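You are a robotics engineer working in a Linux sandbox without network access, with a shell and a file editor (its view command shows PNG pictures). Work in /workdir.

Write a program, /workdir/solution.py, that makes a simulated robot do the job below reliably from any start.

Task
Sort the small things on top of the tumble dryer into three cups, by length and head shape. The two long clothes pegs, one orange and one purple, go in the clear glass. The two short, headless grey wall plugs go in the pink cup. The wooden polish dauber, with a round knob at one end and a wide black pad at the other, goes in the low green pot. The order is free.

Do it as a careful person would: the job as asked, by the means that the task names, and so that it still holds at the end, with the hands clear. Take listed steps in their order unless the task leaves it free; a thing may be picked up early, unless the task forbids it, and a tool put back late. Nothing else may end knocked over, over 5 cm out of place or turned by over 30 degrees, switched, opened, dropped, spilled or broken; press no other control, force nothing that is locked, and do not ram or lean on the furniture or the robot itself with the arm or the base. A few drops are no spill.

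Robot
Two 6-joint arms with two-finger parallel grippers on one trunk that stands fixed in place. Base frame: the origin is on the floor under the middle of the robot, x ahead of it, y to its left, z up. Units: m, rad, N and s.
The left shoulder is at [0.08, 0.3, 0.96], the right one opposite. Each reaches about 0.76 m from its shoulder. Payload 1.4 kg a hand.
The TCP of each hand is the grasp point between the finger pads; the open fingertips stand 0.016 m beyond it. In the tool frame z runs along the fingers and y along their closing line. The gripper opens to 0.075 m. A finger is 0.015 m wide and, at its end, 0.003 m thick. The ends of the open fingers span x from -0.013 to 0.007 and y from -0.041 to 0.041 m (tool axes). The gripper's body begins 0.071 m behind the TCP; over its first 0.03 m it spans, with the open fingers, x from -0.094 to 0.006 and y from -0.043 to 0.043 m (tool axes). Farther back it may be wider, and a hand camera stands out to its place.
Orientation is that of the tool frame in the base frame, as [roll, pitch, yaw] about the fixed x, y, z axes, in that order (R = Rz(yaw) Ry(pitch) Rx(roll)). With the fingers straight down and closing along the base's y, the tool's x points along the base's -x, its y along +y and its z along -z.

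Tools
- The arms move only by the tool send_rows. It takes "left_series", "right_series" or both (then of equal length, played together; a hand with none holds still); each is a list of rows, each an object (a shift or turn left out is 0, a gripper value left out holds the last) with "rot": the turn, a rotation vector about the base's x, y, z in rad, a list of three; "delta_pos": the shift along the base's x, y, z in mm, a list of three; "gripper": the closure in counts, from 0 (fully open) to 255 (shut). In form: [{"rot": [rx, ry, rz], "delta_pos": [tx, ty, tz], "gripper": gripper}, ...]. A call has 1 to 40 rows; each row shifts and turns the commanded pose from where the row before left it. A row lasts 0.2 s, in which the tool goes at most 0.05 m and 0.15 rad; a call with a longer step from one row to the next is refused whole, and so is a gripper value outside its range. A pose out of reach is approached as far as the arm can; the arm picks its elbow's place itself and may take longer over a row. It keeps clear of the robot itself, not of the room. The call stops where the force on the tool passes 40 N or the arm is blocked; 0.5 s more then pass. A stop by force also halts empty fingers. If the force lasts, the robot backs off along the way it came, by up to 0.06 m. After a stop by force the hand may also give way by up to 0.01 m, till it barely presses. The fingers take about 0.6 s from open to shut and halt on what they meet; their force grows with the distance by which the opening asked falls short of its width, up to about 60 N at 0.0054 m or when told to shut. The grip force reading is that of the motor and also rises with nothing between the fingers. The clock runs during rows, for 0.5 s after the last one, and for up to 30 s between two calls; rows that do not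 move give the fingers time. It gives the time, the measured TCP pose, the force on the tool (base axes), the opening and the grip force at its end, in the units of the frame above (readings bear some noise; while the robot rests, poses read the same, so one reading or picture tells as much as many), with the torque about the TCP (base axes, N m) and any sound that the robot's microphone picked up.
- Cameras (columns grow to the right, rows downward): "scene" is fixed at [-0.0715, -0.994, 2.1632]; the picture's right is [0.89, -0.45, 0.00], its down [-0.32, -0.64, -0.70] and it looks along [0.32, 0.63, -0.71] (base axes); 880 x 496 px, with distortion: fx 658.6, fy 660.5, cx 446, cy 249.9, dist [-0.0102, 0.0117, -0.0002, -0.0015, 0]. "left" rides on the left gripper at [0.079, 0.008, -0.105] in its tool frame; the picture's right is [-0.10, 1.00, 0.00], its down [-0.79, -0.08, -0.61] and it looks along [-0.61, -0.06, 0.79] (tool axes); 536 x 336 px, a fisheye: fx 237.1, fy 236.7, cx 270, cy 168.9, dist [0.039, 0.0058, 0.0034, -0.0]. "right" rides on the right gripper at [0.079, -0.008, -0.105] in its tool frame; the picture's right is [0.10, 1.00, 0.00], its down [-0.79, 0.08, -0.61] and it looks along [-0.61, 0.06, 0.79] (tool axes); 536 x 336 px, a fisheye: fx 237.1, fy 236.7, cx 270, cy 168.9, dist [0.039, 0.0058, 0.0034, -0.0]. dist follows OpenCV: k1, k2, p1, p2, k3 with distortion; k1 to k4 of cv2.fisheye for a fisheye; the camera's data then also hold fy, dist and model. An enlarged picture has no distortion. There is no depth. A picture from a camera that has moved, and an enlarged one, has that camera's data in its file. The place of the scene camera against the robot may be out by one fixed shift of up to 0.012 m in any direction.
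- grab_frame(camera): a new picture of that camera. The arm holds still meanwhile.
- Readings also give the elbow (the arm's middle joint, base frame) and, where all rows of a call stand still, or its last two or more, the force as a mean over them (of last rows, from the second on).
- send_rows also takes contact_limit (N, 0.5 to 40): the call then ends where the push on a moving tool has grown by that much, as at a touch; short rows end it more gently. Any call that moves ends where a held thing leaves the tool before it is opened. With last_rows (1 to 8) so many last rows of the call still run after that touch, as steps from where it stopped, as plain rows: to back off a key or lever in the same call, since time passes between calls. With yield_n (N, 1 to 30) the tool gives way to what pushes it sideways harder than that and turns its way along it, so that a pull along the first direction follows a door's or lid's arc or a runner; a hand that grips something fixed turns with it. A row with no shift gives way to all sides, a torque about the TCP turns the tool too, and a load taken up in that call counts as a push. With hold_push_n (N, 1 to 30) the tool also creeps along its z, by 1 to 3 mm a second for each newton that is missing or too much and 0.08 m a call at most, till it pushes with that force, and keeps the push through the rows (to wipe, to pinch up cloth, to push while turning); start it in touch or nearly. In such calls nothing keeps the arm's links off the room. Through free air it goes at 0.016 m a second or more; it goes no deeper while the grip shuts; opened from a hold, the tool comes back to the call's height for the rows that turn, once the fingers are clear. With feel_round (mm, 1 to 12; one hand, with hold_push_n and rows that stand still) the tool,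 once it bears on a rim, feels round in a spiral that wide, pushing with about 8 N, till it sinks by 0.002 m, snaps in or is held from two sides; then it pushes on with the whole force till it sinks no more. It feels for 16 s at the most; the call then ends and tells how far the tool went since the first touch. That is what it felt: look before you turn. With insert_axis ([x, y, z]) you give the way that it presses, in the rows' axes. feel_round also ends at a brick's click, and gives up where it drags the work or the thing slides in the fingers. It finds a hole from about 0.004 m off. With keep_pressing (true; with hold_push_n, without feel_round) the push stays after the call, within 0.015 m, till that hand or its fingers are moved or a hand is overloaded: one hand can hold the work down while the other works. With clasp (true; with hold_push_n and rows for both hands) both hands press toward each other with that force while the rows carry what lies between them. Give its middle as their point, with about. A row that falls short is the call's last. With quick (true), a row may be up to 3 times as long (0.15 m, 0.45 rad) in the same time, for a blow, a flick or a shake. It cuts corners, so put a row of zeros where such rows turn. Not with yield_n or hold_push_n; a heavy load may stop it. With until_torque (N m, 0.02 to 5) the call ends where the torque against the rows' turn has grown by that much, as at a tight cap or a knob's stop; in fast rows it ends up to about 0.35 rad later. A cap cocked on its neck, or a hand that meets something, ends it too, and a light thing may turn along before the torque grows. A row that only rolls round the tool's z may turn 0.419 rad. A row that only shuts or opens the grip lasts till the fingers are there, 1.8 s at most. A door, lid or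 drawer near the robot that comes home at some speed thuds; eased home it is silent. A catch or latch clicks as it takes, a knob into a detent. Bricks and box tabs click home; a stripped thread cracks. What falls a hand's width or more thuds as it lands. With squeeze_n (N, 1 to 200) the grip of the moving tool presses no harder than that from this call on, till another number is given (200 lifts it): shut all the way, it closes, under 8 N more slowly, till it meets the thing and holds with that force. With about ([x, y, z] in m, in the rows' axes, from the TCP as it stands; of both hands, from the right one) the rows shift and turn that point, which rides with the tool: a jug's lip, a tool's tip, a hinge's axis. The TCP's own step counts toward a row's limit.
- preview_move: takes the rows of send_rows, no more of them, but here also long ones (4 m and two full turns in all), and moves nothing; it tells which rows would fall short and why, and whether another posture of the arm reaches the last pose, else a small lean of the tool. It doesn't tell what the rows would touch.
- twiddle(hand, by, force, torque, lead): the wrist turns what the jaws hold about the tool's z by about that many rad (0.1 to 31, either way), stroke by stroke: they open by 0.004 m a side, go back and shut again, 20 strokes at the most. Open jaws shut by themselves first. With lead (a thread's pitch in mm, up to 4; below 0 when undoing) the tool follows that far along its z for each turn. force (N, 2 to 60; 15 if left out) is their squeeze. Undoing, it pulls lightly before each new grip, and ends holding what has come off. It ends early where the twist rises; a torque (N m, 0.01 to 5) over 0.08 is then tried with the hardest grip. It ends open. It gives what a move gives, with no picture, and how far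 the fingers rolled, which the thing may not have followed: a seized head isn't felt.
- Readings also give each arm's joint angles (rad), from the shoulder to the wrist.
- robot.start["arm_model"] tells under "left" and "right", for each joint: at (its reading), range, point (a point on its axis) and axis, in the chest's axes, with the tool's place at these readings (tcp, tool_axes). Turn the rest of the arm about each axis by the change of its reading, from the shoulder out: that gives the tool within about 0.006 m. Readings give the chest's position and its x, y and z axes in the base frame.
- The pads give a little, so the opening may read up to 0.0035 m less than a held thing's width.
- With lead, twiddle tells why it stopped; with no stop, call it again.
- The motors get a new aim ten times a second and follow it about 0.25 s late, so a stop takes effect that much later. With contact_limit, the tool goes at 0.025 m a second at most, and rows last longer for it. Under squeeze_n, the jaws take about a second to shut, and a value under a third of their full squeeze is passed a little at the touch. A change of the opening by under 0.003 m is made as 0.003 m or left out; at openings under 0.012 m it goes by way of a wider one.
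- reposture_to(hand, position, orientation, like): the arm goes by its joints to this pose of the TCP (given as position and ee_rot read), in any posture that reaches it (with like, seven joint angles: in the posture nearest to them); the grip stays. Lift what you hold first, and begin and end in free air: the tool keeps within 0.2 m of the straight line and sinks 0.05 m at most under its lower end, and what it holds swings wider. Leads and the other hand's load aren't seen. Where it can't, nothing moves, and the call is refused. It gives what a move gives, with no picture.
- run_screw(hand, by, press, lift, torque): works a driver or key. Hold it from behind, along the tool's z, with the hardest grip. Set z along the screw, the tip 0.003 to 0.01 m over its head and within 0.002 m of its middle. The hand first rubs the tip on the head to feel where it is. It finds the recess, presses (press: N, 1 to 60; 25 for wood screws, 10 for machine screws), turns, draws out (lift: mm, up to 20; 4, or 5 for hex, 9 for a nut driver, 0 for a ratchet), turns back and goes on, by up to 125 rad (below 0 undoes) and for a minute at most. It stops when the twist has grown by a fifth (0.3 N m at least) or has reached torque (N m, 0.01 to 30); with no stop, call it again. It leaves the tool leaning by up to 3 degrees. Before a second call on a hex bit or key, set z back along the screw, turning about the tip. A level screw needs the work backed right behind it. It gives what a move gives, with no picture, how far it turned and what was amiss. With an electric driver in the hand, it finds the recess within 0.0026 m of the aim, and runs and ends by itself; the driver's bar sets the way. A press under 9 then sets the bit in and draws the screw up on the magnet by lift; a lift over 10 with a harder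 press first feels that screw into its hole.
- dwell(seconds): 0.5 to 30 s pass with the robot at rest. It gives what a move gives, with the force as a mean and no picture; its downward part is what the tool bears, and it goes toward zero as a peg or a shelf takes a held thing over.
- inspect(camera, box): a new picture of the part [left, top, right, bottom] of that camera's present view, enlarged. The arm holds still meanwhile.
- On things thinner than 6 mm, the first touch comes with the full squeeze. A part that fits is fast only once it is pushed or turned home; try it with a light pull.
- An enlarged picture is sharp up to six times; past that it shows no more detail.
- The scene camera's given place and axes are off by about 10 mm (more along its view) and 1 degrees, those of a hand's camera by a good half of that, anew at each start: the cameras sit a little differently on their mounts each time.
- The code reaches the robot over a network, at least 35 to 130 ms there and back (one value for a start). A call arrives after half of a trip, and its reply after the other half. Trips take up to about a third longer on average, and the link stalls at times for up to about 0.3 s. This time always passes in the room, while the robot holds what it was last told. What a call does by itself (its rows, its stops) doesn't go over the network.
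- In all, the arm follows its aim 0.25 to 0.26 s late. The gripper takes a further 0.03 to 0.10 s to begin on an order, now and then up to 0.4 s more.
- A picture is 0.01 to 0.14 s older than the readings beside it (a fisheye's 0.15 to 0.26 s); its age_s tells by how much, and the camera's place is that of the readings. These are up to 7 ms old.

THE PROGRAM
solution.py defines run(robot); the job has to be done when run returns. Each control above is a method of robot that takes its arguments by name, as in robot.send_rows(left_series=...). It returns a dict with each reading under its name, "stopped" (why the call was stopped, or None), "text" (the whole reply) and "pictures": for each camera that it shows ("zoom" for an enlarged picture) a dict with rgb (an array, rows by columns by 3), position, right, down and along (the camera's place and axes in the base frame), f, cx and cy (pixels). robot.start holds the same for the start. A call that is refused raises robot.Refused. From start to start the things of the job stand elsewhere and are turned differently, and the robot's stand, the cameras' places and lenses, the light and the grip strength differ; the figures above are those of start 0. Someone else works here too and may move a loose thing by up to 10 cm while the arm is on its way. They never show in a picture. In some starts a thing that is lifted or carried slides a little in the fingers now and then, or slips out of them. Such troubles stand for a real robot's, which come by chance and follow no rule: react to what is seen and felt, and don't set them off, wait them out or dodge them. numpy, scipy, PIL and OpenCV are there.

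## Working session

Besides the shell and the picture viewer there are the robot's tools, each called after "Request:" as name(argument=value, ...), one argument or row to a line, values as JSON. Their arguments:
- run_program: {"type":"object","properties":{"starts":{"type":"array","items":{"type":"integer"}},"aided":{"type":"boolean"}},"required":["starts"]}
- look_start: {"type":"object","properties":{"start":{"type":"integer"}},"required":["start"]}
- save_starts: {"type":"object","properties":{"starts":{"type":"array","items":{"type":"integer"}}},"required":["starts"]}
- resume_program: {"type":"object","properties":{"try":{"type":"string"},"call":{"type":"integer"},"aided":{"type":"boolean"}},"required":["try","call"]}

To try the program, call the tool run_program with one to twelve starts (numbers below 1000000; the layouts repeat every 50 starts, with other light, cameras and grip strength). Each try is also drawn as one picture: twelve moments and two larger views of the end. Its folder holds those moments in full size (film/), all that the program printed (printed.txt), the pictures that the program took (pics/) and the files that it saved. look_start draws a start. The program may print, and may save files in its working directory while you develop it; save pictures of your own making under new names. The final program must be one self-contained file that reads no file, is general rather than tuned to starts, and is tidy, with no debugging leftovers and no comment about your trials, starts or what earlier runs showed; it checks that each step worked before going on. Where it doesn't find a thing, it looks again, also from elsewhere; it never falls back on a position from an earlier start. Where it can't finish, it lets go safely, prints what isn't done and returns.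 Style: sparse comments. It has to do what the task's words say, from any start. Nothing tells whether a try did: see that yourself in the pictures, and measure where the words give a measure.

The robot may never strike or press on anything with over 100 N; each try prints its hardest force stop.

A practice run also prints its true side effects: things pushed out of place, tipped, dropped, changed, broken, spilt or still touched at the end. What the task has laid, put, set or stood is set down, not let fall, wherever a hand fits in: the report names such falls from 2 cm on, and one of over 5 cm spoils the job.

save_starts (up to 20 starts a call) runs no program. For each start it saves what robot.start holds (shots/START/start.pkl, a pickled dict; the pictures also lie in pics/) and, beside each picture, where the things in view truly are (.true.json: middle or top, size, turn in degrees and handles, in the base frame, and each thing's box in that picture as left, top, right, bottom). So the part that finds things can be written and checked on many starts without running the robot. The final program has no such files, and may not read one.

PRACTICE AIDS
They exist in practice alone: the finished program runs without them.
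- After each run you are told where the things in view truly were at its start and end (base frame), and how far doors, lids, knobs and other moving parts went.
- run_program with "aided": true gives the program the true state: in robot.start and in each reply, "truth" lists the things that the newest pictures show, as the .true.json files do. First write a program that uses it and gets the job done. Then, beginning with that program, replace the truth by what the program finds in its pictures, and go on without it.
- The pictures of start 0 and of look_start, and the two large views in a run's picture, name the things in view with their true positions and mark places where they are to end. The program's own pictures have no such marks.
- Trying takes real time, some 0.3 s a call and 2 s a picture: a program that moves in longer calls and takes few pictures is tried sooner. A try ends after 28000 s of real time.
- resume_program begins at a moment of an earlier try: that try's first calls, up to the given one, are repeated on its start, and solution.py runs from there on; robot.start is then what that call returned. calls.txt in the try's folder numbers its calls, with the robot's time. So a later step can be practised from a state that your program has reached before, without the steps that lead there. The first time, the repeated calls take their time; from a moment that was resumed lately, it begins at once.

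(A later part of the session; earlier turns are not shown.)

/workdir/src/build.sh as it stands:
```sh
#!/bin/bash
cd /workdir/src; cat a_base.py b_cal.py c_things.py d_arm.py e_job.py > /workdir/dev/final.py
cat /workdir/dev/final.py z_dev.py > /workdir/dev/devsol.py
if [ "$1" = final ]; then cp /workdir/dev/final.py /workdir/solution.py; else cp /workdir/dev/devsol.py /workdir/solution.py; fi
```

```bash
cd /workdir; cat src/e_job.py src/z_dev.py; cat dev/t_plan.py
```

```text
# ---------------------------------------------------------------- the job

class Job:
    def __init__(self, robot):
        self.robot, self.reply = robot, robot.start
        self.calibration = Calibration()
        self.arms = [Arm(self, side) for side in SIGN]
        self.fixtures = {name: Thing(name, KINDS[name]) for name in ("glass", "pink cup", "green pot", "powder box", "jug", "salt")}
        self.items = [Thing(name, KINDS[name]) for name in ("dauber", "orange peg", "purple peg", "plug", "plug")]
        self.middle, self.held = None, None
        self.random = np.random.default_rng(0)

    def cup_of(self, thing):
        return self.fixtures[GOALS[thing.name]]

    def obstacles(self, *apart):
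        return [t for t in [*self.fixtures.values(), *self.items] if t.pose is not None and t not in (self.held, *apart)]

    def exposure(self, places):
        """A cost for carrying the held thing near the top's edge or over a wrong cup."""
        cost = 40 * np.maximum(np.abs(places[:, :2] - self.middle).max(1) - HALF_TOP + 0.04, 0)
        for cup in self.obstacles(self.cup_of(self.held)):
            if cup.kind.hollow:
                cost += 3 * np.clip(2.2 - np.linalg.norm(places[:, :2] - cup.pose[:2], axis=1) / cup.kind.solid[2], 0, 1)
        return cost.mean()

    # Looking

    def picture(self, arm):
        view = View(self.robot.grab_frame(camera=arm.side)["pictures"][arm.side], arm.side, self.reply, arm.params, arm.load)
        if len(self.calibration.views) < 36:
            self.calibration.add(view)
            if self.middle is not None:
                self.calibration.solve([0.006, 0.003, 0.002])
        return view

    def make_way(self, arm):
        for other in self.arms:
            if other is not arm:
                other.travel(other.mirrored(PARK))

    def survey(self):
        views = []
        for arm in self.arms:
            self.make_way(arm)
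            arm.travel(arm.mirrored(SURVEY[0]))
            arm.grip(0)
            for q in arm.mirrored(SURVEY):
                arm.travel(q)
                views.append(self.picture(arm))
        if self.middle is None:
            self.calibrate(views)
        self.take_stock(views)

    def calibrate(self, views):
        calibration = self.calibration
        for side in SIGN:
            calibration.add(View(self.robot.start["pictures"][side], side, self.robot.start, calibration.params[side]))
            calibration.add_tip([v for v in views if v.side == side])
        calibration.solve([0.06, 0.06, 0.03, 0.03, 0.015, 0.015, 0.008, 0.004, 0.004] + [0.002] * 5)
        for v in views:
            v.develop(calibration.params[v.side])
        self.middle = find_top(views)
        self.take_stock(views)
        for thing in self.obstacles():
            if thing.kind.yaws != FACING:
                level = TABLE + np.mean([layer[0] for layer in thing.kind.layers])
                matches = [(v, refine(thing.kind, [v], thing.pose, 0.01)) for v in views
                           if np.linalg.norm(thing.pose[:2] - v.at[:2]) < 1.5 * (v.at[2] - level)]
                calibration.add_sightings([(v, np.r_[m.pose[:2], level]) for v, m in matches if m.score > 0.3 and m.share > 0.7])
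        calibration.solve([0.004, 0.002, 0.002, 0.002])

    def take_stock(self, views):
        for thing in [*self.fixtures.values(), *self.items]:
            thing.pose = None
        for thing in [*self.fixtures.values(), *sorted(self.items, key=lambda t: t.done)]:
            self.locate(thing, views, self.middle, HALF_TOP)

    def locate(self, thing, views, middle, span):
        """Look for a thing within span of middle, on the top and where nothing else stands."""
        best = 1.4 if thing.done else 1.0
        thing.pose = None
        others = self.obstacles()
        for kind in (KINDS[name] for name in KINDS if name.endswith(thing.name)):
            for match in search(kind, views, middle, span, 4):
                spot = np.r_[match.pose[:2], TABLE][None]
                if match.score / kind.least > best and np.abs(spot[0, :2] - self.middle).max() < HALF_TOP:
                    if clearance(spot, others) > 0.008:
                        best, thing.kind, thing.pose = match.score / kind.least, kind, match.pose
        if thing.pose is not None:
            thing.done = False
        return thing.pose is not None

    def viewpoint(self, arm, place, taken):
        """Joint readings from which the hand's camera sees a place well, and from a new side."""
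        q = arm.mirrored(self.random.uniform([-1.1, -0.4, 0.5, -0.3, -0.7, -1.9], [0.6, 1.1, 2.4, 1.42, 0.7, 1.9], (40000, 6)))
        p, R = arm.pose(q)
        at, axes = next(v for v in self.calibration.views if v.side == arm.side).in_tool(arm.params)
        at = p + R @ at
        sight = np.r_[place, TABLE] - at
        off = np.linalg.norm(np.einsum("ni,nij->nj", unit(sight), R @ axes) - unit(np.array([0, -0.33, 1])), axis=1)
        cost = 6 * off + 8 * np.linalg.norm(sight, axis=1) + 3 * unit(sight)[:, 2] + 0.3 * np.linalg.norm(q - arm.q, axis=1)
        for v in taken:
            cost += 20 * np.maximum(0.1 - np.linalg.norm(at - v.at, axis=1), 0)
        few = np.argsort(np.where(p[:, 2] > SAFE + 0.01, cost, np.inf))[:150]
        cloud = placed(arm.points()[::2], p[few], R[few])
        cost = cost[few] + crowding(clearance(cloud, self.obstacles()), 0.04) + np.where(cloud[..., 2].min(1) < SAFE, 1000, 0)
        if self.held:
            cost += [self.exposure(spot[None]) for spot in p[few]]
        return q[few[cost.argmin()]]

    def find(self, arm, thing):
        """Look from several sides for a thing that is no longer where it was."""
        near, views = thing.pose[:2], []
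        for _ in range(4):
            arm.travel(self.viewpoint(arm, near, views))
            views.append(self.picture(arm))
            if len(views) > 1 and self.locate(thing, views, near, 0.14):
                return
        raise Trouble(f"the {thing.name} is not to be seen")

    def still_there(self, thing, views):
        """Check a thing's place in the newest view and refine it. Returns by how much it seems higher, or None if it moved."""
        seen = refine(thing.kind, views[-1:], thing.pose, 0.016)
        if seen.share < 0.25:
            return 0.0
        if seen.score < 0.8 * thing.kind.least * seen.share:
            return None
        lifts = np.linspace(-0.006, 0.006, 7) if thing.kind.hollow else [0.0]
        match, lift = max(((refine(thing.kind, views, thing.pose, 0.016, lift), lift) for lift in lifts),
                          key=lambda m: m[0].score - 1000 * m[1] ** 2)
        if np.linalg.norm((match.pose - thing.pose)[:2]) > 0.012:
            return None
        thing.pose = match.pose
        return lift

    # Planning

    def plan_release(self, thing, plan, limit=100):
        cup = self.cup_of(thing)
        filled = 0.006 * sum(t.done and self.cup_of(t) is cup for t in self.items)
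        steps = release_steps(thing.kind, plan, cup, filled)
        return cheapest(plan.arm, cup, steps, np.vstack([plan.load, hand_points(plan.grip[2])]), self.obstacles(thing, cup), limit)

    def plan(self, thing):
        """The best grasp that also allows the release; else the best grasp at all; else None."""
        kind, plans = thing.kind, []
        tilts = np.arange(0, 1.35, 0.12) if kind.yaws == ROUND else np.arange(-0.45, 0.95, 0.15)
        for arm, grip, tilt in itertools.product(self.arms, kind.grips, tilts):
            steps = grasp_steps(kind, grip, tilt)
            grasp = cheapest(arm, thing, steps, hand_points(kind.widths[0]), self.obstacles())
            if grasp.p is not None:
                plans.append(Plan(arm, grasp, (kind.body - steps[1][0]) @ steps[2][0], tilt, grip))
        plans.sort(key=lambda plan: plan.grasp.cost)
        best, limit = plans[0] if plans else None, 100
        for plan in plans:
            if plan.grasp.cost < limit:
                release = self.plan_release(thing, plan, limit - plan.grasp.cost)
                if release.p is not None:
                    best, plan.release, limit = plan, release, plan.grasp.cost + release.cost
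        return best

    # Doing

    def approach(self, arm, thing, step, opening=None):
        """Come down to just above a step's pose. Returns that pose as the thing is seen from there, or None if it moved."""
        def above():
            p, R = step.at(thing)
            return arm.upward(p + step.rise * UP, R)

        arm.travel(above()[-1])
        if opening:
            arm.grip(opening)
        views = [self.picture(arm)]
        if self.still_there(thing, views) is None:
            return None
        arm.follow(above()[::-1], 0.018)
        views.append(self.picture(arm))
        lift = self.still_there(thing, views)
        if lift is None:
            return None
        p, R = step.at(thing)
        return p + lift * UP, R

    def check_hold(self, arm):
        if not self.held.kind.widths[1] < arm.width < self.held.kind.widths[2]:
            raise Trouble(f"the {self.held.name} is not in the fingers")

    def take(self, thing):
        for _ in range(4):
            plan = self.plan(thing)
            if plan is None:
                raise Trouble(f"no grasp reaches the {thing.name}")
            arm = plan.arm
            self.make_way(arm)
            pose = self.approach(arm, thing, plan.grasp, thing.kind.widths[0])
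            if pose is None:
                self.find(arm, thing)
                continue
            p, R = pose
            lying = thing.kind.yaws != ROUND
            arm.line(p + (0.014 if lying else 0.02) * UP, R, tries=3)
            arm.line(p - 0.003 * lying * UP, R, 0.006, 1 if lying else 2)
            arm.grip(0)
            self.held, arm.load = thing, plan.load
            self.check_hold(arm)
            arm.line(p + HOVER * UP, R, 0.008)
            self.check_hold(arm)
            return plan
        raise Trouble(f"the {thing.name} does not stay in its place")

    def deliver(self, thing, plan):
        arm, cup = plan.arm, self.cup_of(thing)
        for _ in range(4):
            if plan.release is None or plan.release.p is None:
                raise Trouble(f"the {cup.name} is out of reach with this grasp")
            pose = self.approach(arm, cup, plan.release)
            self.check_hold(arm)
            if pose is None:
                self.find(arm, cup)
                plan.release = self.plan_release(thing, plan)
                continue
            p, R = pose
            arm.line(p + plan.release.rise * UP, R, tries=3)
            arm.line(p + 0.012 * UP, R, 0.01)
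            arm.line(p, R, 0.005, 2)
            self.check_hold(arm)
            self.held = arm.load = None
            arm.grip(plan.grip[2])
            thing.done, thing.pose = True, cup.pose.copy() if thing.name == "dauber" else None
            arm.line(p + plan.release.rise * UP, R)
            return
        raise Trouble(f"the {cup.name} does not stay in its place")

    def recover(self):
        for arm in self.arms:
            arm.load = None
        self.held = None
        self.survey()

    def work(self):
        self.survey()
        for _ in range(12):
            todo = [t for t in self.items if not t.done and t.pose is not None and t.failures < 3]
            if not todo:
                break
            thing = min(todo, key=lambda t: t.failures)
            try:
                self.deliver(thing, self.take(thing))
            except Trouble as trouble:
                print(f"{thing.name}: {trouble}")
                thing.failures += 1
                self.recover()
        self.survey()
        self.make_way(None)


def run(robot):
    Job(robot).work()


# ======== development only
import pickle as _pk, time as _tm
np.set_printoptions(precision=1, suppress=True, linewidth=200)
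_LOG = []
def _log(*a): _LOG.append(' '.join(map(str, a)))
class _Rec:
    def __init__(s, r): s.r, s.start, s.Refused, s.calls = r, r.start, r.Refused, []
    def __getattr__(s, n):
        def f(**k):
            out = getattr(s.r, n)(**k); s.calls.append((n, k, out)); return out
        return f
def _wrap(cls, name, after):
    f = getattr(cls, name)
    def g(self, *a, **k):
        t0 = _tm.process_time(); out = f(self, *a, **k); after(self, out, _tm.process_time() - t0, *a, **k); return out
    setattr(cls, name, g)
def _mm(p): return np.round(np.asarray(p) * 1000, 1)
def _hook():
    _wrap(Job, 'take_stock', lambda j, o, dt, v: _log('STOCK %.0fs' % dt, ' | '.join('%s %s%s' % (t.name, None if t.pose is None else np.r_[_mm(t.pose[:2]), np.degrees(t.pose[2])].round().astype(int), '*' * t.done) for t in [*j.fixtures.values(), *j.items])))
    _wrap(Job, 'plan', lambda j, p, dt, t: _log('PLAN %.1fs' % dt, t.name, p and (p.arm.side, 'tilt %.2f' % p.tilt, p.grip[:2], 'cost %.1f' % p.grasp.cost, p.release and 'rel %.1f tilt %.2f z %.0f' % (p.release.cost, np.arccos(-p.release.R[2, 2]), p.release.p[2] * 1000))))
    _wrap(Arm, 'line', lambda a, o, dt, p, R, *x, **k: _log('   line t=%.0f' % a.job.reply['clock'], _mm(p), 'err', _mm(a.pose()[0] - p), np.degrees(Rotation.from_matrix(a.pose()[1] @ R.T).as_rotvec()), 'F', a.job.reply[a.side + '_force'], 'w', a.width))
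    _wrap(Arm, 'grip', lambda a, o, dt, w: _log('   grip', w, a.width, a.job.reply[a.side + '_grasp_force']))
    _wrap(Job, 'calibrate', lambda j, o, dt, v: _log('CAL %.0fs' % dt, *[np.r_[np.degrees(p[:6]), _mm(p[18:])] for p in j.calibration.params.values()]))
    f = Job.still_there
    def st(j, thing, views):
        p0 = thing.pose.copy(); m = refine(thing.kind, views[-1:], p0, .016); out = f(j, thing, views)
        _log('   see #%d' % sum(c[0] == 'grab_frame' for c in j.robot.calls), thing.name, 'score %.2f share %.2f' % (m.score, m.share), 'single', _mm((m.pose - p0)[:2]), 'fused', _mm((thing.pose - p0)[:2]), '%.0f°' % np.degrees((thing.pose - p0)[2]), 'lift', out and round(out * 1000)); return out
    Job.still_there = st
    g = Arm.send
    def send(a, rows, **k):
        try: g(a, rows, **k)
        except Trouble as e: _log('   STOP', len(a.job.robot.calls), e); raise
    Arm.send = send
_hook()
_run = run
def run(robot):
    rec = _Rec(robot)
    try: _run(rec)
    except BaseException:
        import traceback; _log(traceback.format_exc()); raise
    finally:
        open('log.txt', 'w').write('\n'.join(_LOG) + '\n'); _pk.dump((robot.start, rec.calls), open('calls.pkl', 'wb'))
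import sys,pickle,json,glob,time
from final import *
np.set_printoptions(precision=2,suppress=True,linewidth=200)
NAMES={'glass':'tooth glass','pink cup':'pink dosing cup','green pot':'green travel pot','dauber':'polish dauber','orange peg':'orange clothes peg','purple peg':'purple clothes peg','plug':'grey wall plug'}
def truth(ths):
    T={}
    for th in ths:
        for t in th or []:
            p=t.get('centre',t.get('top')); n={'dose cup':'pink dosing cup','travel pot':'green travel pot'}.get(t['name'],t['name'])
            if not any(np.hypot(p[0]-o['xy'][0],p[1]-o['xy'][1])<.012 for o in T.get(n,[])): t['xy']=np.array(p[:2]); T.setdefault(n,[]).append(t)
    return T
def tpose(name,t):
    a=np.radians(t['yaw'])
    if 'peg' in name: return np.r_[t['xy']+.0045*np.array([np.sin(a),-np.cos(a)]),a+np.pi]
    return np.r_[t['xy'],a+np.pi/2 if name=='plug' else 0]
class R0: pass
def job_of(s):
    r=R0(); r.start=pickle.load(open(f'/workdir/shots/{s}/start.pkl','rb'))
    T=truth([(lambda d: d if isinstance(d,list) else d.get('things',d.get('truth')))(json.load(open(f))) for f in glob.glob(f'/workdir/shots/{s}/**/*.true.json',recursive=True)])
    j=Job(r); k=0
    for t in [*j.fixtures.values(),*j.items]:
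        if t.name in NAMES and NAMES[t.name] in T:
            L=T[NAMES[t.name]]; i=k if t.name=='plug' else 0; k+=t.name=='plug'
            if i<len(L): t.pose=tpose(t.name,L[i])
    w=T['tumble dryer water tank'][0]['xy']; j.middle=np.array([w[0]-.068+.3,w[1]-.198+.01])
    return j
if __name__=='__main__':
  for s in range(int(sys.argv[1]),int(sys.argv[2])):
    if s==11: continue
    j=job_of(s); out=[]; t0=time.time()
    for t in j.items:
        if t.pose is None or j.cup_of(t).pose is None: continue
        p=j.plan(t)
        if p is None: out.append(t.name[:3]+' NONE'); continue
        r=p.release
        out.append('%s %s%s %2.0f %.1f'%(t.name[:3],p.arm.side[0],'H' if p.grip[3] else ' ',np.degrees(p.tilt),p.grasp.cost)+(' RELAY' if r is None else '>%2.0f %.1f f%2.0f'%(np.degrees(np.arccos(-r.R[2,2])),r.cost,1000*((placed(p.load,r.p,r.R))[:,2].min()-j.cup_of(t).kind.hollow[2]))))
        t.done=True; t.pose=j.cup_of(t).pose if t.name=='dauber' else None
    print(s,'%.0fs'%(time.time()-t0),' | '.join(out))
```

```bash
cd /workdir; bash src/build.sh; python -c "import ast;ast.parse(open('solution.py').read())"; cd dev; python t_plan.py 0 6
```

```text
0 1s dau r  28 1.6>28 0.7 f 0 | ora r  -26 2.1>34 1.1 f 1 | pur rH -26 1.8>31 1.2 f 7 | plu l   9 0.1>34 2.1 f16 | plu l  -9 0.2>24 1.2 f 9
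1 1s dau l  28 1.6>28 0.7 f 0 | ora r  -26 1.4>55 5.4 f45 | pur r  -26 1.3>55 5.2 f47 | plu l  -26 1.0>28 1.3 f 4 | plu l  -17 0.3>28 1.0 f 6
2 1s dau r  48 1.8>52 0.8 f 0 | ora r  -17 0.8>41 1.8 f10 | pur r  -9 0.2>45 2.2 f21 | plu l  -26 1.1>38 1.7 f 8 | plu l  -9 0.1>38 1.3 f11
3 1s dau r  48 1.9>48 0.7 f 0 | ora rH -26 1.9>34 1.7 f 8 | pur r  -17 0.9>38 1.1 f 6 | plu l  -9 0.4>45 2.5 f25 | plu l  -9 0.2>45 2.1 f25
4 1s dau l  62 2.1>76 11.0 f 0 | ora lH -26 2.3>55 6.0 f52 | pur r  -26 0.8>45 1.9 f14 | plu l  17 0.9>34 2.4 f18 | plu l  17 0.3>34 1.9 f18
5 1s dau r  28 1.6>31 0.8 f 0 | ora r  -9 2.5>48 3.2 f31 | pur rH -0 1.6>45 3.4 f34 | plu l  -0 0.1>31 1.9 f13 | plu l   9 0.1>34 1.7 f16
```

Request:
run_program(
  starts=[0,3],
  aided=true,
)

```text
start 0: the program ran to its end; ended at 285 s after 167 calls; force stops 0; side effects: none; picture: runs/007_start0/film.png
truly, at the start (base frame, m): grey wall plug middle [0.467, 0.1, 0.854], turned 72.0 degrees; dose cup top [0.508, 0.264, 0.854], turned 109.0 degrees; grey wall plug middle [0.472, 0.189, 0.854], turned -162.0 degrees; orange clothes peg middle [0.382, -0.096, 0.855], turned 64.0 degrees; tooth glass top [0.566, -0.249, 0.862], turned 65.0 degrees; purple clothes peg middle [0.442, -0.167, 0.855], turned 126.0 degrees; polish dauber middle [0.448, 0.001, 0.892], turned -142.0 degrees; travel pot top [0.543, -0.06, 0.854], turned 62.0 degrees; pink dosing cup middle [0.508, 0.264, 0.88], turned 109.0 degrees; tumble dryer start button middle [0.344, -0.245, 0.76], slid to -0.0 (shut 0.0, open 0.002); purple clothes peg jaw middle [0.451, -0.163, 0.855], turned to -0.0 degrees (shut 0.0, open 20.0); tumble dryer water tank middle [0.418, 0.198, 0.768], slid to 0.0 (shut 0.0,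 open 0.2); tooth glass middle [0.566, -0.249, 0.896], turned 65.0 degrees; orange clothes peg jaw middle [0.39, -0.101, 0.855], turned to -0.0 degrees (shut 0.0, open 20.0); tumble dryer power button middle [0.344, -0.14, 0.76], slid to -0.0 (shut 0.0, open 0.002); green travel pot middle [0.543, -0.06, 0.868], turned 62.0 degrees
truly, at the end (base frame, m): dose cup top [0.508, 0.264, 0.854], turned 109.0 degrees; tooth glass top [0.566, -0.249, 0.862], turned 65.0 degrees; purple clothes peg middle [0.566, -0.243, 0.899], turned -1.0 degrees; polish dauber middle [0.541, -0.062, 0.896], turned -155.0 degrees; travel pot top [0.543, -0.06, 0.854], turned 62.0 degrees; pink dosing cup middle [0.508, 0.264, 0.88], turned 109.0 degrees; tumble dryer start button middle [0.344, -0.245, 0.76], slid to -0.0 (shut 0.0, open 0.002); purple clothes peg jaw middle [0.565, -0.253, 0.898], turned to -0.0 degrees (shut 0.0, open 20.0); tooth glass middle [0.566, -0.249, 0.896], turned 65.0 degrees; tumble dryer water tank middle [0.418, 0.198, 0.768], slid to 0.0 (shut 0.0, open 0.2)
truly, parts that move: tumble dryer start button slides from 0 (shut) to 2 (open) mm: -0 at the start, -0 to -0 on the way, -0 at the end; purple clothes peg jaw turns from 0 (shut) to 20 (open) degrees: -0 at the start, -0 to 20 on the way, -0 at the end; tumble dryer water tank slides from 0 (shut) to 200 (open) mm: 0 at the start, 0 to 0 on the way, 0 at the end; orange clothes peg jaw turns from 0 (shut) to 20 (open) degrees: -0 at the start, -0 to -0 on the way, -0 at the end; tumble dryer power button slides from 0 (shut) to 2 (open) mm: -0 at the start, -0 to -0 on the way, -0 at the end; tumble dryer program dial turns from 0 (shut) to 315 (open) degrees: -0 at the start, -0 to -0 on the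 way, -0 at the end; spin dryer lid turns from 0 (shut) to 100 (open) degrees: -0 at the start, -0 to -0 on the way, -0 at the end

start 3: the program ran to its end; ended at 283 s after 165 calls; force stops 0; side effects: none; picture: runs/007_start3/film.png
truly, at the start (base frame, m): grey wall plug middle [0.57, 0.164, 0.854], turned -42.0 degrees; dose cup top [0.632, 0.034, 0.854], turned -116.0 degrees; grey wall plug middle [0.427, 0.108, 0.854], turned -76.0 degrees; orange clothes peg middle [0.456, -0.204, 0.855], turned 142.0 degrees; tooth glass top [0.59, -0.22, 0.862], turned -5.0 degrees; purple clothes peg middle [0.513, -0.225, 0.855], turned 82.0 degrees; polish dauber middle [0.567, -0.138, 0.892], turned 170.0 degrees; travel pot top [0.657, -0.076, 0.854], turned 64.0 degrees; tumble dryer start button middle [0.394, -0.295, 0.76], slid to -0.0 (shut 0.0, open 0.002); orange clothes peg jaw middle [0.463, -0.197, 0.855], turned to -0.0 degrees (shut 0.0, open 20.0); purple clothes peg jaw middle [0.522, -0.228, 0.855], turned to -0.0 degrees (shut 0.0, open 20.0); tumble dryer power button middle [0.394, -0.19, 0.76], slid to -0.0 (shut 0.0, open 0.002); tumble dryer water tank middle [0.468, 0.148, 0.768], slid to 0.0 (shut 0.0, open 0.2); tooth glass middle [0.59, -0.22, 0.896], turned -5.0 degrees; tumble dryer program dial middle [0.386, -0.035, 0.776], turned to -0.0 degrees (shut 0.0, open 315.0); green travel pot middle [0.657, -0.076, 0.868], turned 64.0 degrees
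truly, at the end (base frame, m): grey wall plug middle [0.633, 0.04, 0.858], turned 53.0 degrees; dose cup top [0.634, 0.033, 0.854], turned -115.0 degrees; grey wall plug middle [0.631, 0.024, 0.858], turned -104.0 degrees; tooth glass top [0.59, -0.22, 0.862], turned -5.0 degrees; purple clothes peg middle [0.587, -0.227, 0.902], turned -173.0 degrees; polish dauber middle [0.651, -0.074, 0.896], turned -150.0 degrees; travel pot top [0.657, -0.075, 0.854], turned 64.0 degrees; tumble dryer start button middle [0.394, -0.295, 0.76], slid to -0.0 (shut 0.0, open 0.002); tumble dryer power button middle [0.394, -0.19, 0.76], slid to -0.0 (shut 0.0, open 0.002); purple clothes peg jaw middle [0.587, -0.217, 0.903], turned to -0.0 degrees (shut 0.0, open 20.0); tooth glass middle [0.59, -0.22, 0.896], turned -5.0 degrees
truly, parts that move: tumble dryer start button slides from 0 (shut) to 2 (open) mm: -0 at the start, -0 to -0 on the way, -0 at the end; orange clothes peg jaw turns from 0 (shut) to 20 (open) degrees: -0 at the start, -0 to 20 on the way, -0 at the end; purple clothes peg jaw turns from 0 (shut) to 20 (open) degrees: -0 at the start, -0 to -0 on the way, -0 at the end; tumble dryer power button slides from 0 (shut) to 2 (open) mm: -0 at the start, -0 to -0 on the way, -0 at the end; tumble dryer water tank slides from 0 (shut) to 200 (open) mm: 0 at the start, 0 to 0 on the way, 0 at the end; tumble dryer program dial turns from 0 (shut) to 315 (open) degrees: -0 at the start, -0 to -0 on the way, -0 at the end
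```

```bash
cd /workdir; cat runs/007_start0/printed.txt | head -20; cat runs/007_start0/log.txt
```

```text
   grip 0 0.0 46.0
   grip 0 0.0 0.1
STOCK 3s glass [ 566 -249    0] | pink cup [506 266   0] | green pot [543 -62   0] | powder box [770  -8   5] | jug [760 205 -10] | salt [ 684 -190    2] | dauber [449   1   0] | orange peg [386 -99 244] | purple peg [ 446 -164  307] | plug [466 101 158] | plug [468 190 108]
CAL 4s [-0.3  0.2  0.1  1.7  1.1 -2.1 -0.7  0.7  4.5] [-0.   0.1  0.   2.3 -0.3 -1.3  0.7 -0.7  3.1]
STOCK 3s glass [ 567 -250    0] | pink cup [507 268   0] | green pot [543 -60   0] | powder box [772  -8   5] | jug [762 205 -10] | salt [ 686 -190    2] | dauber [448   2   0] | orange peg [386 -98 244] | purple peg [ 446 -163  307] | plug [466 101 163] | plug [472 191 109]
PLAN 0.3s dauber ('right', 'tilt 0.36', (0, 0), 'cost 1.4', 'rel 0.8 tilt 0.42 z 82')
   grip 0.058 0.0576 0.0
   see #11 dauber score 0.55 share 0.95 single [ 2. -3.] fused [ 2. -3.] 0° lift 0.0
   see #12 dauber score 0.46 share 0.95 single [1. 2.] fused [1. 2.] 0° lift 0.0
   line t=71 [447.5  -1.9 947.6] err [ 0.8  0.7 -1.1] [ 0.3 -0.4 -0. ] F [-0.5, 0.6, 1.7] w 0.0576
   line t=73 [447.5  -1.9 927.6] err [-0.1 -0.4 -1.3] [-0.2  0.2 -0. ] F [-6.3, -4.3, -1.0] w 0.0576
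   grip 0 0.0238 17.2
   line t=78 [447.5  -1.9 957.6] err [-0.8 -0.5  4.4] [ 0.   0.2 -0.1] F [-3.0, -2.1, -2.7] w 0.0238
   see #13 green pot score 0.25 share 0.47 single [ 3. -0.] fused [ 3. -0.] 0° lift 0.0
   see #14 green pot score 0.36 share 0.65 single [1. 0.] fused [-1. -1.] 0° lift 2
   line t=87 [537.7 -64.8 979.2] err [ 0.5  0.3 16.7] [ 1.  -1.8  0. ] F [-0.4, 0.2, -0.7] w 0.0238
   line t=89 [537.7 -64.8 946.2] err [ -2.5  -0.6 -10.3] [-0.3  0.8  0.1] F [9.1, 4.3, 2.0] w 0.0238
   line t=91 [537.7 -64.8 934.2] err [ 0.2  0.1 -0.5] [ 0.1 -0.   0. ] F [6.1, 3.3, 1.5] w 0.0238
   grip 0.05 0.0497 0.0
   line t=94 [537.7 -64.8 979.2] err [0.7 0.4 1.7] [ 0.1 -0.2  0.1] F [-9.1, -5.1, -4.6] w 0.0497
PLAN 0.2s orange peg ('right', 'tilt -0.45', (0.022, 3.141592653589793), 'cost 2.6', 'rel 1.1 tilt 0.60 z 76')
   grip 0.044 0.0439 0.1
   see #15 orange peg score 0.73 share 0.94 single [2. 0.] fused [2. 0.] 0° lift 0.0
   see #16 orange peg score 0.69 share 0.95 single [0. 0.] fused [0. 0.] 0° lift 0.0
   line t=104 [ 378.3 -123.   883. ] err [-0.2 -0.7  1. ] [-0.2  0.3 -0.2] F [0.1, 0.9, -1.7] w 0.0439
   line t=106 [ 378.3 -123.   866. ] err [ 3.1 -0.   5.3] [ 0.3 -0.6 -0.2] F [1.0, -0.8, 4.4] w 0.0436
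   grip 0 0.0108 21.7
   line t=111 [ 378.3 -123.   899. ] err [-1.9 -1.1 -1.4] [-0.3  0.8  0.1] F [0.7, -0.5, -1.6] w 0.0108
   see #17 glass score 0.48 share 0.58 single [2. 1.] fused [2. 1.] 0° lift 0.0
   see #18 glass score 0.64 share 0.79 single [-1.  0.] fused [-3.  0.] 0° lift 2
   line t=121 [ 569.2 -248.7 1021.5] err [0.1 0.1 0.5] [ 0.  -0.1  0.1] F [9.1, 1.0, 3.2] w 0.0108
   line t=124 [ 569.2 -248.7  940.3] err [-0.4  0.   4.7] [ 0.3 -0.9 -0.1] F [-0.7, 0.3, 2.2] w 0.0108
   line t=126 [ 569.2 -248.7  928.3] err [-0.7 -0.2  0.2] [ 0.1  0.3 -0. ] F [-2.0, 0.2, 1.5] w 0.0108
   grip 0.026 0.0256 0.0
   line t=129 [ 569.2 -248.7 1021.5] err [ 1.2 -0.5  3. ] [-0.1 -0.5 -0.1] F [-7.2, -0.9, -2.7] w 0.0256
PLAN 0.2s purple peg ('right', 'tilt -0.45', (-0.014, 0), 'cost 1.8', 'rel 1.2 tilt 0.54 z 75')
   grip 0.044 0.0436 0.0
   see #19 purple peg score 0.70 share 0.94 single [ 0. -1.] fused [ 0. -1.] 0° lift 0.0
   see #20 purple peg score 0.67 share 0.95 single [0. 0.] fused [0. 0.] 0° lift 0.0
   line t=140 [ 434.6 -148.6  881.5] err [-2.  -1.3 -3.4] [-0.3  0.4  0.1] F [-1.5, -0.1, 0.2] w 0.0436
   line t=141 [ 434.6 -148.6  864.5] err [ 0.5 -0.4  4.9] [-0.1  0.1 -0.1] F [-0.9, 0.1, 2.2] w 0.0439
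   grip 0 0.0115 13.8
   line t=146 [ 434.6 -148.6  897.5] err [ 0.8  1.1 -1.1] [ 0.3  0.  -0.1] F [0.5, 0.3, -2.0] w 0.0112
   see #21 glass score 0.62 share 0.79 single [0. 0.] fused [-1.  0.] 0° lift 2
   see #22 glass score 0.60 share 0.81 single [1. 0.] fused [0. 0.] 0° lift 2
   line t=156 [ 567.5 -248.8 1013.7] err [ 0.6 -0.1  1.3] [ 0.  -0.2 -0.1] F [1.3, -0.5, -1.3] w 0.0112
   line t=158 [ 567.5 -248.8  939. ] err [-0.6  0.2  3.7] [ 0.1 -0.5  0. ] F [0.6, 0.3, 0.8] w 0.0112
   line t=161 [ 567.5 -248.8  927. ] err [ 2.1 -0.1  2.1] [ 0.  -0.4 -0.1] F [-1.5, -0.1, 2.5] w 0.0112
   grip 0.03 0.0299 0.0
   line t=164 [ 567.5 -248.8 1013.7] err [-0.6 -0.8 -0.8] [-0.   0.3 -0.1] F [-6.1, -0.9, -2.9] w 0.0299
PLAN 0.1s plug ('left', 'tilt -0.00', (-0.006, 0), 'cost 0.1', 'rel 1.9 tilt 0.54 z 43')
   grip 0.034 0.0338 0.1
   see #23 plug score 0.53 share 0.95 single [3. 0.] fused [3. 0.] -2° lift 0.0
   see #24 plug score 0.38 share 0.95 single [1. 1.] fused [1. 1.] 5° lift 0.0
   line t=178 [475.8 100.4 880. ] err [1.  0.6 4. ] [-0.2 -0.2  0.2] F [-4.7, 1.9, -0.9] w 0.0338
   line t=180 [475.8 100.4 863. ] err [-0.7  0.9  5.1] [-0.2 -0.3  0. ] F [1.4, -1.8, 1.4] w 0.0338
   grip 0 0.0068 48.4
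   line t=184 [475.8 100.4 896. ] err [ 2.2 -0.5 -2.2] [-0.  0.  0.] F [-13.0, 5.6, -2.0] w 0.0068
   see #25 pink cup score 0.37 share 0.76 single [ 1. -4.] fused [-1. -4.] 0° lift 2
   see #26 pink cup score 0.48 share 0.90 single [3. 0.] fused [1. 0.] 0° lift 2
   line t=192 [508.  264.  952.1] err [0.9 0.5 0.7] [-0.1  0.1  0. ] F [-4.9, 0.2, -2.0] w 0.0068
   line t=194 [508. 264. 907.] err [0.  0.2 1.8] [-0.  -0.3 -0.1] F [-0.1, -0.3, 1.7] w 0.0068
   line t=196 [508. 264. 895.] err [-2.   0.  -2.2] [ 0.   0.6 -0.1] F [0.5, -1.0, -1.0] w 0.0068
   grip 0.018 0.018 0.0
   line t=199 [508.  264.  952.1] err [1.9 0.1 2.1] [-0.1 -0.7  0. ] F [0.1, 0.4, -2.3] w 0.018
PLAN 0.2s plug ('left', 'tilt -0.15', (-0.006, 0), 'cost 0.2', 'rel 1.2 tilt 0.42 z 41')
   grip 0.034 0.0338 0.0
   see #27 plug score 0.48 share 0.94 single [ 1. -1.] fused [ 1. -1.] 0° lift 0.0
   see #28 plug score 0.38 share 0.95 single [-5. -3.] fused [-5. -3.] 0° lift 0.0
   line t=211 [470.6 179.7 880.9] err [-0.5 -0.5  1.2] [-0.3  0.1  0.3] F [6.5, -2.2, -1.5] w 0.0338
   line t=212 [470.6 179.7 863.9] err [ 1.7 -1.4  5.8] [-0.3 -0.9 -0.1] F [4.0, -1.7, 4.2] w 0.0338
   grip 0 0.0076 19.5
   line t=217 [470.6 179.7 896.9] err [ 2.3 -1.5  0.6] [-0.2 -0.6 -0.1] F [-2.4, 0.4, -1.5] w 0.0076
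   see #29 pink cup score 0.50 share 0.95 single [1. 0.] fused [0. 1.] 0° lift 2
   see #30 pink cup score 0.43 share 0.89 single [2. 0.] fused [0. 0.] 0° lift 2
   line t=226 [506.6 265.  954.1] err [-0.8 -0.7 -1.2] [ 0.1  0.3 -0.1] F [-1.3, 0.0, 0.8] w 0.0076
   line t=228 [506.6 265.  904.7] err [-0.4 -0.1  2.5] [ 0.  -0.1 -0.1] F [-0.9, -0.3, 1.7] w 0.0076
   line t=230 [506.6 265.  892.7] err [-0.  -0.2  0.2] [ 0.  -0.2 -0.1] F [0.5, 0.3, 0.9] w 0.0076
   grip 0.018 0.0184 0.1
   line t=233 [506.6 265.  954.1] err [ 1.9 -0.5 -0.8] [ 0.1  0.3 -0.2] F [-0.6, 0.1, -2.0] w 0.0184
   grip 0 0.0 46.0
   grip 0 0.0004 0.0
STOCK 3s glass [ 567 -248    0] | pink cup [508 265   0] | green pot [543 -61   0] | powder box [770  -9   5] | jug [760 203 -12] | salt [ 686 -189    2] | dauber None* | orange peg None* | purple peg None* | plug None* | plug None*
```

View /workdir/runs/007_start0/film.png

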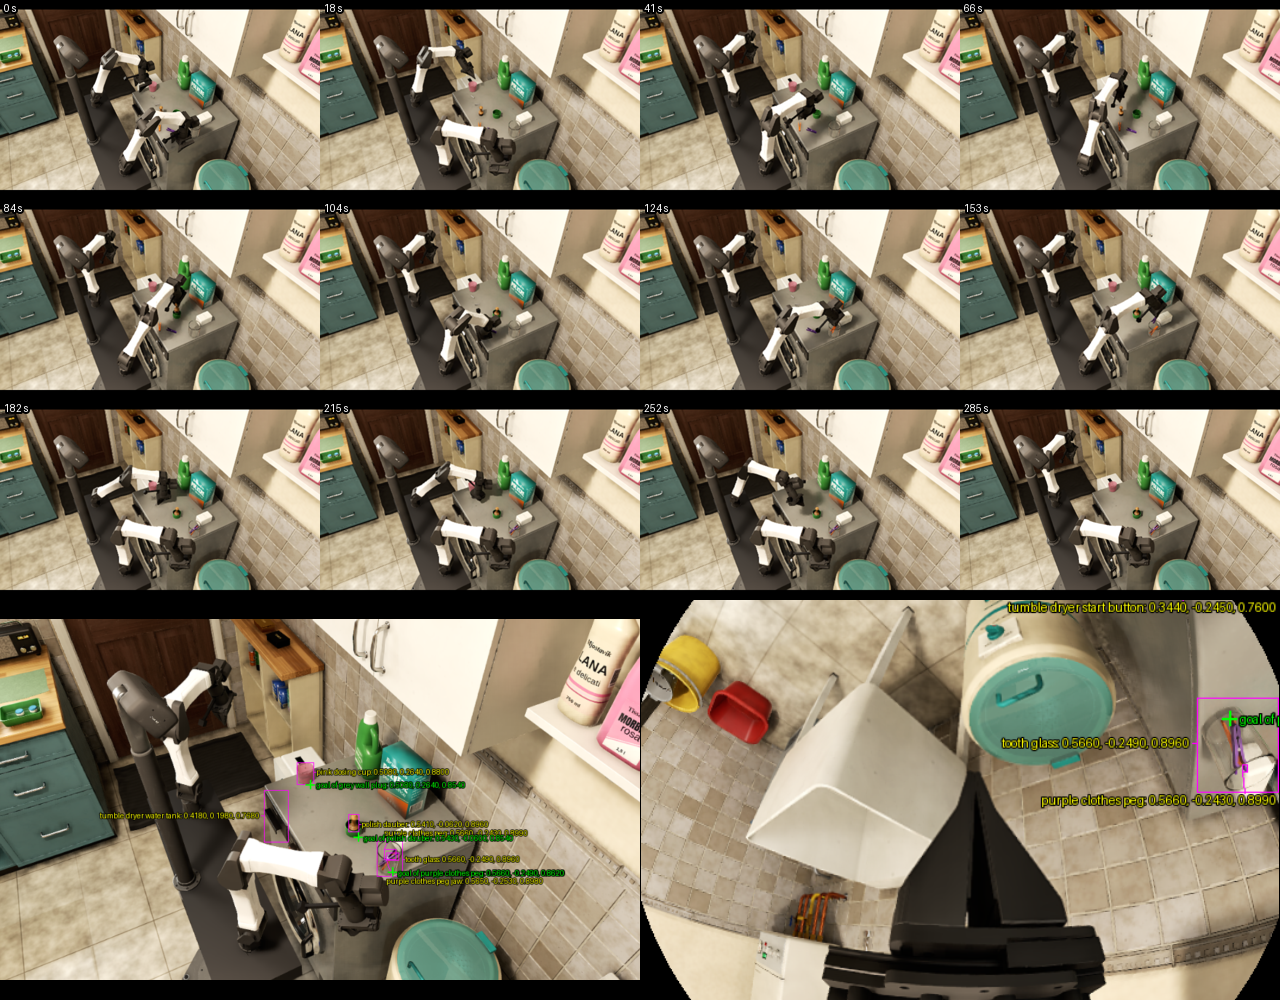

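```bash
cd /workdir; cat runs/007_start3/log.txt | cut -c1-200; cat runs/007_start0/printed.txt | head; ls runs/007_start0/pics | head -50; cat dev/mont.py
```

```text
   grip 0 0.0 8.5
   grip 0 0.0 0.1
STOCK 3s glass [ 589 -220    0] | pink cup [630  39   0] | green pot [653 -78   0] | powder box [862 -96   5] | jug [866 112   0] | salt [ 781 -274    5] | dauber [ 566 -139    0] | orange peg [ 458 -
CAL 4s [-0.5  0.2  0.1  3.6  1.7  0.3 -1.5  0.5  5.5] [-0.1  0.   0.2  3.3  1.9  0.7  1.5 -0.5  3.5]
STOCK 3s glass [ 591 -220    0] | pink cup [632  36   0] | green pot [656 -75   0] | powder box [867 -96   5] | jug [871 112   0] | salt [ 786 -276    5] | dauber [ 568 -138    0] | orange peg [ 458 -
PLAN 0.2s dauber ('right', 'tilt 0.72', (0, 0), 'cost 1.9', 'rel 0.8 tilt 0.78 z 80')
   grip 0.058 0.0584 0.1
   see #11 dauber score 0.38 share 0.83 single [2. 0.] fused [2. 0.] 0° lift 0.0
   see #12 dauber score 0.46 share 0.94 single [-4.  1.] fused [-4.  1.] 0° lift 0.0
   line t=69 [ 560.7 -135.4  945.8] err [ 1.  -0.1 -0.4] [ 0.  -0.1  0. ] F [5.8, 2.9, 1.3] w 0.0584
   line t=72 [ 560.7 -135.4  925.8] err [-1.2 -0.5 -0.2] [-0.1  0.2 -0.1] F [-4.3, -2.0, -1.1] w 0.0584
   grip 0 0.0246 18.7
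   line t=76 [ 560.7 -135.4  955.8] err [-0.4 -0.6 -4.5] [-0.3  0.3  0. ] F [-1.5, -0.7, -3.2] w 0.0246
   see #13 green pot score 0.00 share 0.00 single [-16. -16.] fused [0. 0.] 0° lift 0.0
   see #14 green pot score 0.25 share 0.59 single [-10.  -5.] fused [-7. -4.] 0° lift -2
   line t=86 [640.6 -82.6 973.3] err [-2.  -0.7  1.3] [-0.1  0.3 -0.1] F [4.7, 2.0, 0.2] w 0.0246
   line t=87 [640.6 -82.6 940.3] err [0.6 0.7 0.5] [ 0.2 -0.   0.1] F [6.8, 2.7, 0.9] w 0.0246
   line t=89 [640.6 -82.6 928.3] err [1.3 0.5 2.1] [ 0.2 -0.7  0.3] F [-0.1, 0.3, -0.2] w 0.0246
   grip 0.05 0.0496 0.0
   line t=92 [640.6 -82.6 973.3] err [-0.3 -1.   1.7] [-0.1  0.   0.1] F [-1.8, 0.0, -0.3] w 0.0496
PLAN 0.2s orange peg ('right', 'tilt -0.45', (-0.014, 0), 'cost 1.9', 'rel 1.7 tilt 0.54 z 75')
   grip 0.044 0.0456 0.2
   see #15 orange peg score 0.71 share 0.94 single [1. 0.] fused [1. 0.] 0° lift 0.0
   see #16 orange peg score 0.73 share 0.95 single [0. 1.] fused [0. 1.] 0° lift 0.0
   line t=102 [ 443.5 -187.6  881.5] err [-0.5  0.  -0.3] [0.  0.1 0.1] F [0.5, -0.3, 2.2] w 0.0456
   line t=103 [ 443.5 -187.6  864.5] err [ 0.6 -0.6  2. ] [ 0.  -0.2 -0.1] F [-0.9, 1.6, 2.9] w 0.0456
   grip 0 0.0109 17.1
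   line t=108 [ 443.5 -187.6  897.5] err [-0.4  1.3 -2.6] [0.3 0.6 0.2] F [0.2, 0.0, -2.3] w 0.0109
   see #17 glass score 0.62 share 0.82 single [1. 1.] fused [-1.  0.] 0° lift 4
   see #18 glass score 0.68 share 0.82 single [-3.  0.] fused [-2.  0.] 0° lift 0.0
   line t=120 [ 590.5 -219.6 1011.7] err [-0.   0.8 -0.5] [-0.1  0.2  0.1] F [-3.3, 0.3, -0.2] w 0.0109
   line t=122 [ 590.5 -219.6  937. ] err [-1.8 -0.3 -6.6] [-0.1  0.9  0.1] F [5.9, 1.7, 0.8] w 0.0109
   line t=124 [ 590.5 -219.6  925. ] err [-0.3 -0.2  0.8] [ 0.  -0.2 -0. ] F [7.9, 1.1, 1.5] w 0.0109
   grip 0.03 0.03 0.1
   line t=127 [ 590.5 -219.6 1011.7] err [ 0.4 -0.3  4. ] [ 0.1 -0.3 -0.2] F [-12.6, -1.7, -6.9] w 0.03
PLAN 0.2s purple peg ('right', 'tilt -0.30', (0.022, 3.141592653589793), 'cost 1.2', 'rel 1.1 tilt 0.66 z 78')
   grip 0.044 0.044 0.0
   see #19 purple peg score 0.71 share 0.94 single [1. 2.] fused [1. 2.] 0° lift 0.0
   see #20 purple peg score 0.69 share 0.95 single [1. 2.] fused [1. 1.] 0° lift 0.0
   line t=135 [ 516.4 -249.3  881.4] err [ 0.1 -0.8  0.6] [ 0.2  0.2 -0.2] F [-0.3, -0.8, 2.5] w 0.044
   line t=136 [ 516.4 -249.3  864.4] err [-0.1 -0.6  2.6] [ 0.   0.1 -0.1] F [0.0, -0.2, 3.7] w 0.044
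   grip 0 0.0111 17.6
   line t=141 [ 516.4 -249.3  897.4] err [-0.2 -0.5 -5.6] [-0.5  0.7 -0.1] F [0.5, -0.3, -2.6] w 0.0111
   see #21 glass score 0.44 share 0.53 single [1. 2.] fused [0. 2.] 0° lift 2
   see #22 glass score 0.56 share 0.78 single [2. 0.] fused [0. 0.] 0° lift 2
   line t=153 [ 594.9 -216.9 1018.4] err [0.3 0.6 4.3] [ 0.1 -0.4  0.1] F [4.0, 0.3, 1.7] w 0.0111
   line t=156 [ 594.9 -216.9  942.4] err [ 0.3  0.  -1.4] [-0.3 -0.1 -0.2] F [0.2, 0.1, 2.1] w 0.0111
   line t=158 [ 594.9 -216.9  930.4] err [-0.9  0.5 -0.2] [ 0.   0.1 -0. ] F [-4.5, -1.8, 0.3] w 0.0111
   grip 0.026 0.026 0.1
   line t=162 [ 594.9 -216.9 1018.4] err [-2.3  1.5 -4.6] [0.4 0.9 0.1] F [-4.9, -1.6, -2.4] w 0.026
PLAN 0.2s plug ('left', 'tilt -0.15', (-0.006, 0), 'cost 0.4', 'rel 2.3 tilt 0.72 z 55')
   grip 0.034 0.034 0.0
   see #23 plug score 0.50 share 0.94 single [ 0. -3.] fused [ 0. -3.] 5° lift 0.0
   see #24 plug score 0.47 share 0.95 single [-4.  2.] fused [-4.  2.] 0° lift 0.0
   line t=176 [560.1 158.9 880.9] err [-0.4  0.1 -1.3] [-0.2  0.1  0.1] F [-1.8, 0.2, -2.9] w 0.034
   line t=178 [560.1 158.9 863.9] err [ 1.9 -1.   5.2] [-0.1 -0.6 -0.1] F [0.5, 0.0, 1.1] w 0.034
   grip 0 0.0071 41.6
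   line t=182 [560.1 158.9 896.9] err [ 1.7 -1.7  7.3] [-0.6 -0.6  0.1] F [-2.9, 0.9, -1.0] w 0.0071
   see #25 pink cup score 0.25 share 0.55 single [ 4. -6.] fused [ 1. -4.] 0° lift 2
   see #26 pink cup score 0.30 share 0.89 single [-6.  2.] fused [-3.  1.] 0° lift -4
   line t=195 [629.3  33.3 950.6] err [ 1.1 -0.7  6.8] [-0.1 -0.9 -0.3] F [-3.9, 2.2, -0.7] w 0.007
   line t=197 [629.3  33.3 913. ] err [ 0.   0.5 -7.3] [ 0.2  0.8 -0. ] F [4.6, -2.9, -0.2] w 0.007
   line t=199 [629.3  33.3 901. ] err [ 0.3 -0.5 -0.3] [-0.2 -0.2  0. ] F [-3.5, 2.5, -1.7] w 0.007
   grip 0.018 0.0181 0.1
   line t=201 [629.3  33.3 950.6] err [ 1.4 -0.3  6.5] [-0.4 -0.7  0. ] F [-12.1, 5.0, -2.6] w 0.0181
PLAN 0.2s plug ('left', 'tilt -0.15', (0.006, 3.141592653589793), 'cost 0.2', 'rel 1.9 tilt 0.72 z 55')
   grip 0.034 0.034 0.0
   see #27 plug score 0.36 share 0.93 single [ 3. -2.] fused [ 3. -2.] 2° lift 0.0
   see #28 plug score 0.35 share 0.95 single [1. 1.] fused [0. 1.] 0° lift 0.0
   line t=210 [433.6 109.9 880.9] err [0.3 0.6 0.6] [ 0.1 -0.2  0.1] F [1.3, 0.4, 0.8] w 0.034
   line t=211 [433.6 109.9 863.9] err [0.5 0.1 3.6] [ 0.  -0.3  0.1] F [7.0, -2.1, 3.6] w 0.034
   grip 0 0.0071 39.7
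   line t=215 [433.6 109.9 896.9] err [ 2.6 -0.8  0.6] [-0.2 -0.5  0. ] F [-2.7, 0.8, -2.6] w 0.0071
   see #29 pink cup score 0.27 share 0.60 single [-1.  1.] fused [-4.  2.] 0° lift 2
   see #30 pink cup score 0.30 share 0.89 single [-1.  1.] fused [-2.  1.] 0° lift 2
   line t=225 [623.3  36.3 956.6] err [ 0.7 -0.   8.6] [-0.5 -0.9  0.1] F [-2.1, 1.5, -0.7] w 0.007
   line t=227 [623.3  36.3 919. ] err [-0.2 -1.1 -2.6] [ 0.2  0.5 -0. ] F [6.8, -2.8, 0.9] w 0.007
   line t=228 [623.3  36.3 907. ] err [-1.1  0.3 -0.9] [ 0.1  0.3 -0. ] F [9.7, -5.2, 2.0] w 0.007
   grip 0.018 0.0181 0.0
   line t=230 [623.3  36.3 956.6] err [-0.2  0.5  4.5] [-0.2 -0.3  0. ] F [-9.7, 3.8, -3.2] w 0.0181
   grip 0 0.0 26.9
   grip 0 0.0 31.0
STOCK 3s glass [ 590 -220    0] | pink cup [633  34   0] | green pot [655 -75   0] | powder box [868 -97   5] | jug [854 111  -7] | salt [ 786 -276    5] | dauber None* | orange peg None* | purple peg
000_left.json
000_left.png
000_right.json
000_right.png
000_scene.json
000_scene.png
008_left.json
008_left.png
010_left.json
010_left.png
012_left.json
012_left.png
016_left.json
016_left.png
018_left.json
018_left.png
024_right.json
024_right.png
026_right.json
026_right.png
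028_right.json
028_right.png
032_right.json
032_right.png
034_right.json
034_right.png
038_right.json
038_right.png
040_right.json
040_right.png
051_right.json
051_right.png
054_right.json
054_right.png
067_right.json
067_right.png
069_right.json
069_right.png
081_right.json
081_right.png
083_right.json
083_right.png
094_right.json
094_right.png
096_right.json
096_right.png
107_right.json
107_right.png
109_right.json
109_right.png
import cv2,sys,numpy as np
def mont(files,out='/workdir/dev/m.png',cols=3,h=None):
    ims=[cv2.imread(f) if isinstance(f,str) else f for f in files]
    if h: ims=[cv2.resize(i,(int(i.shape[1]*h/i.shape[0]),h),interpolation=cv2.INTER_AREA if h<i.shape[0] else cv2.INTER_CUBIC) for i in ims]
    rows=[]
    for k in range(0,len(ims),cols):
        r=ims[k:k+cols]; H=max(i.shape[0] for i in r)
        rows.append(np.hstack([np.pad(i,((0,H-i.shape[0]),(0,2),(0,0))) for i in r]))
    W=max(r.shape[1] for r in rows)
    cv2.imwrite(out,np.vstack([np.pad(r,((0,2),(0,W-r.shape[1]),(0,0))) for r in rows]))
if __name__=='__main__':
    mont(sys.argv[3:],cols=int(sys.argv[1]),h=int(sys.argv[2]) or None)
```

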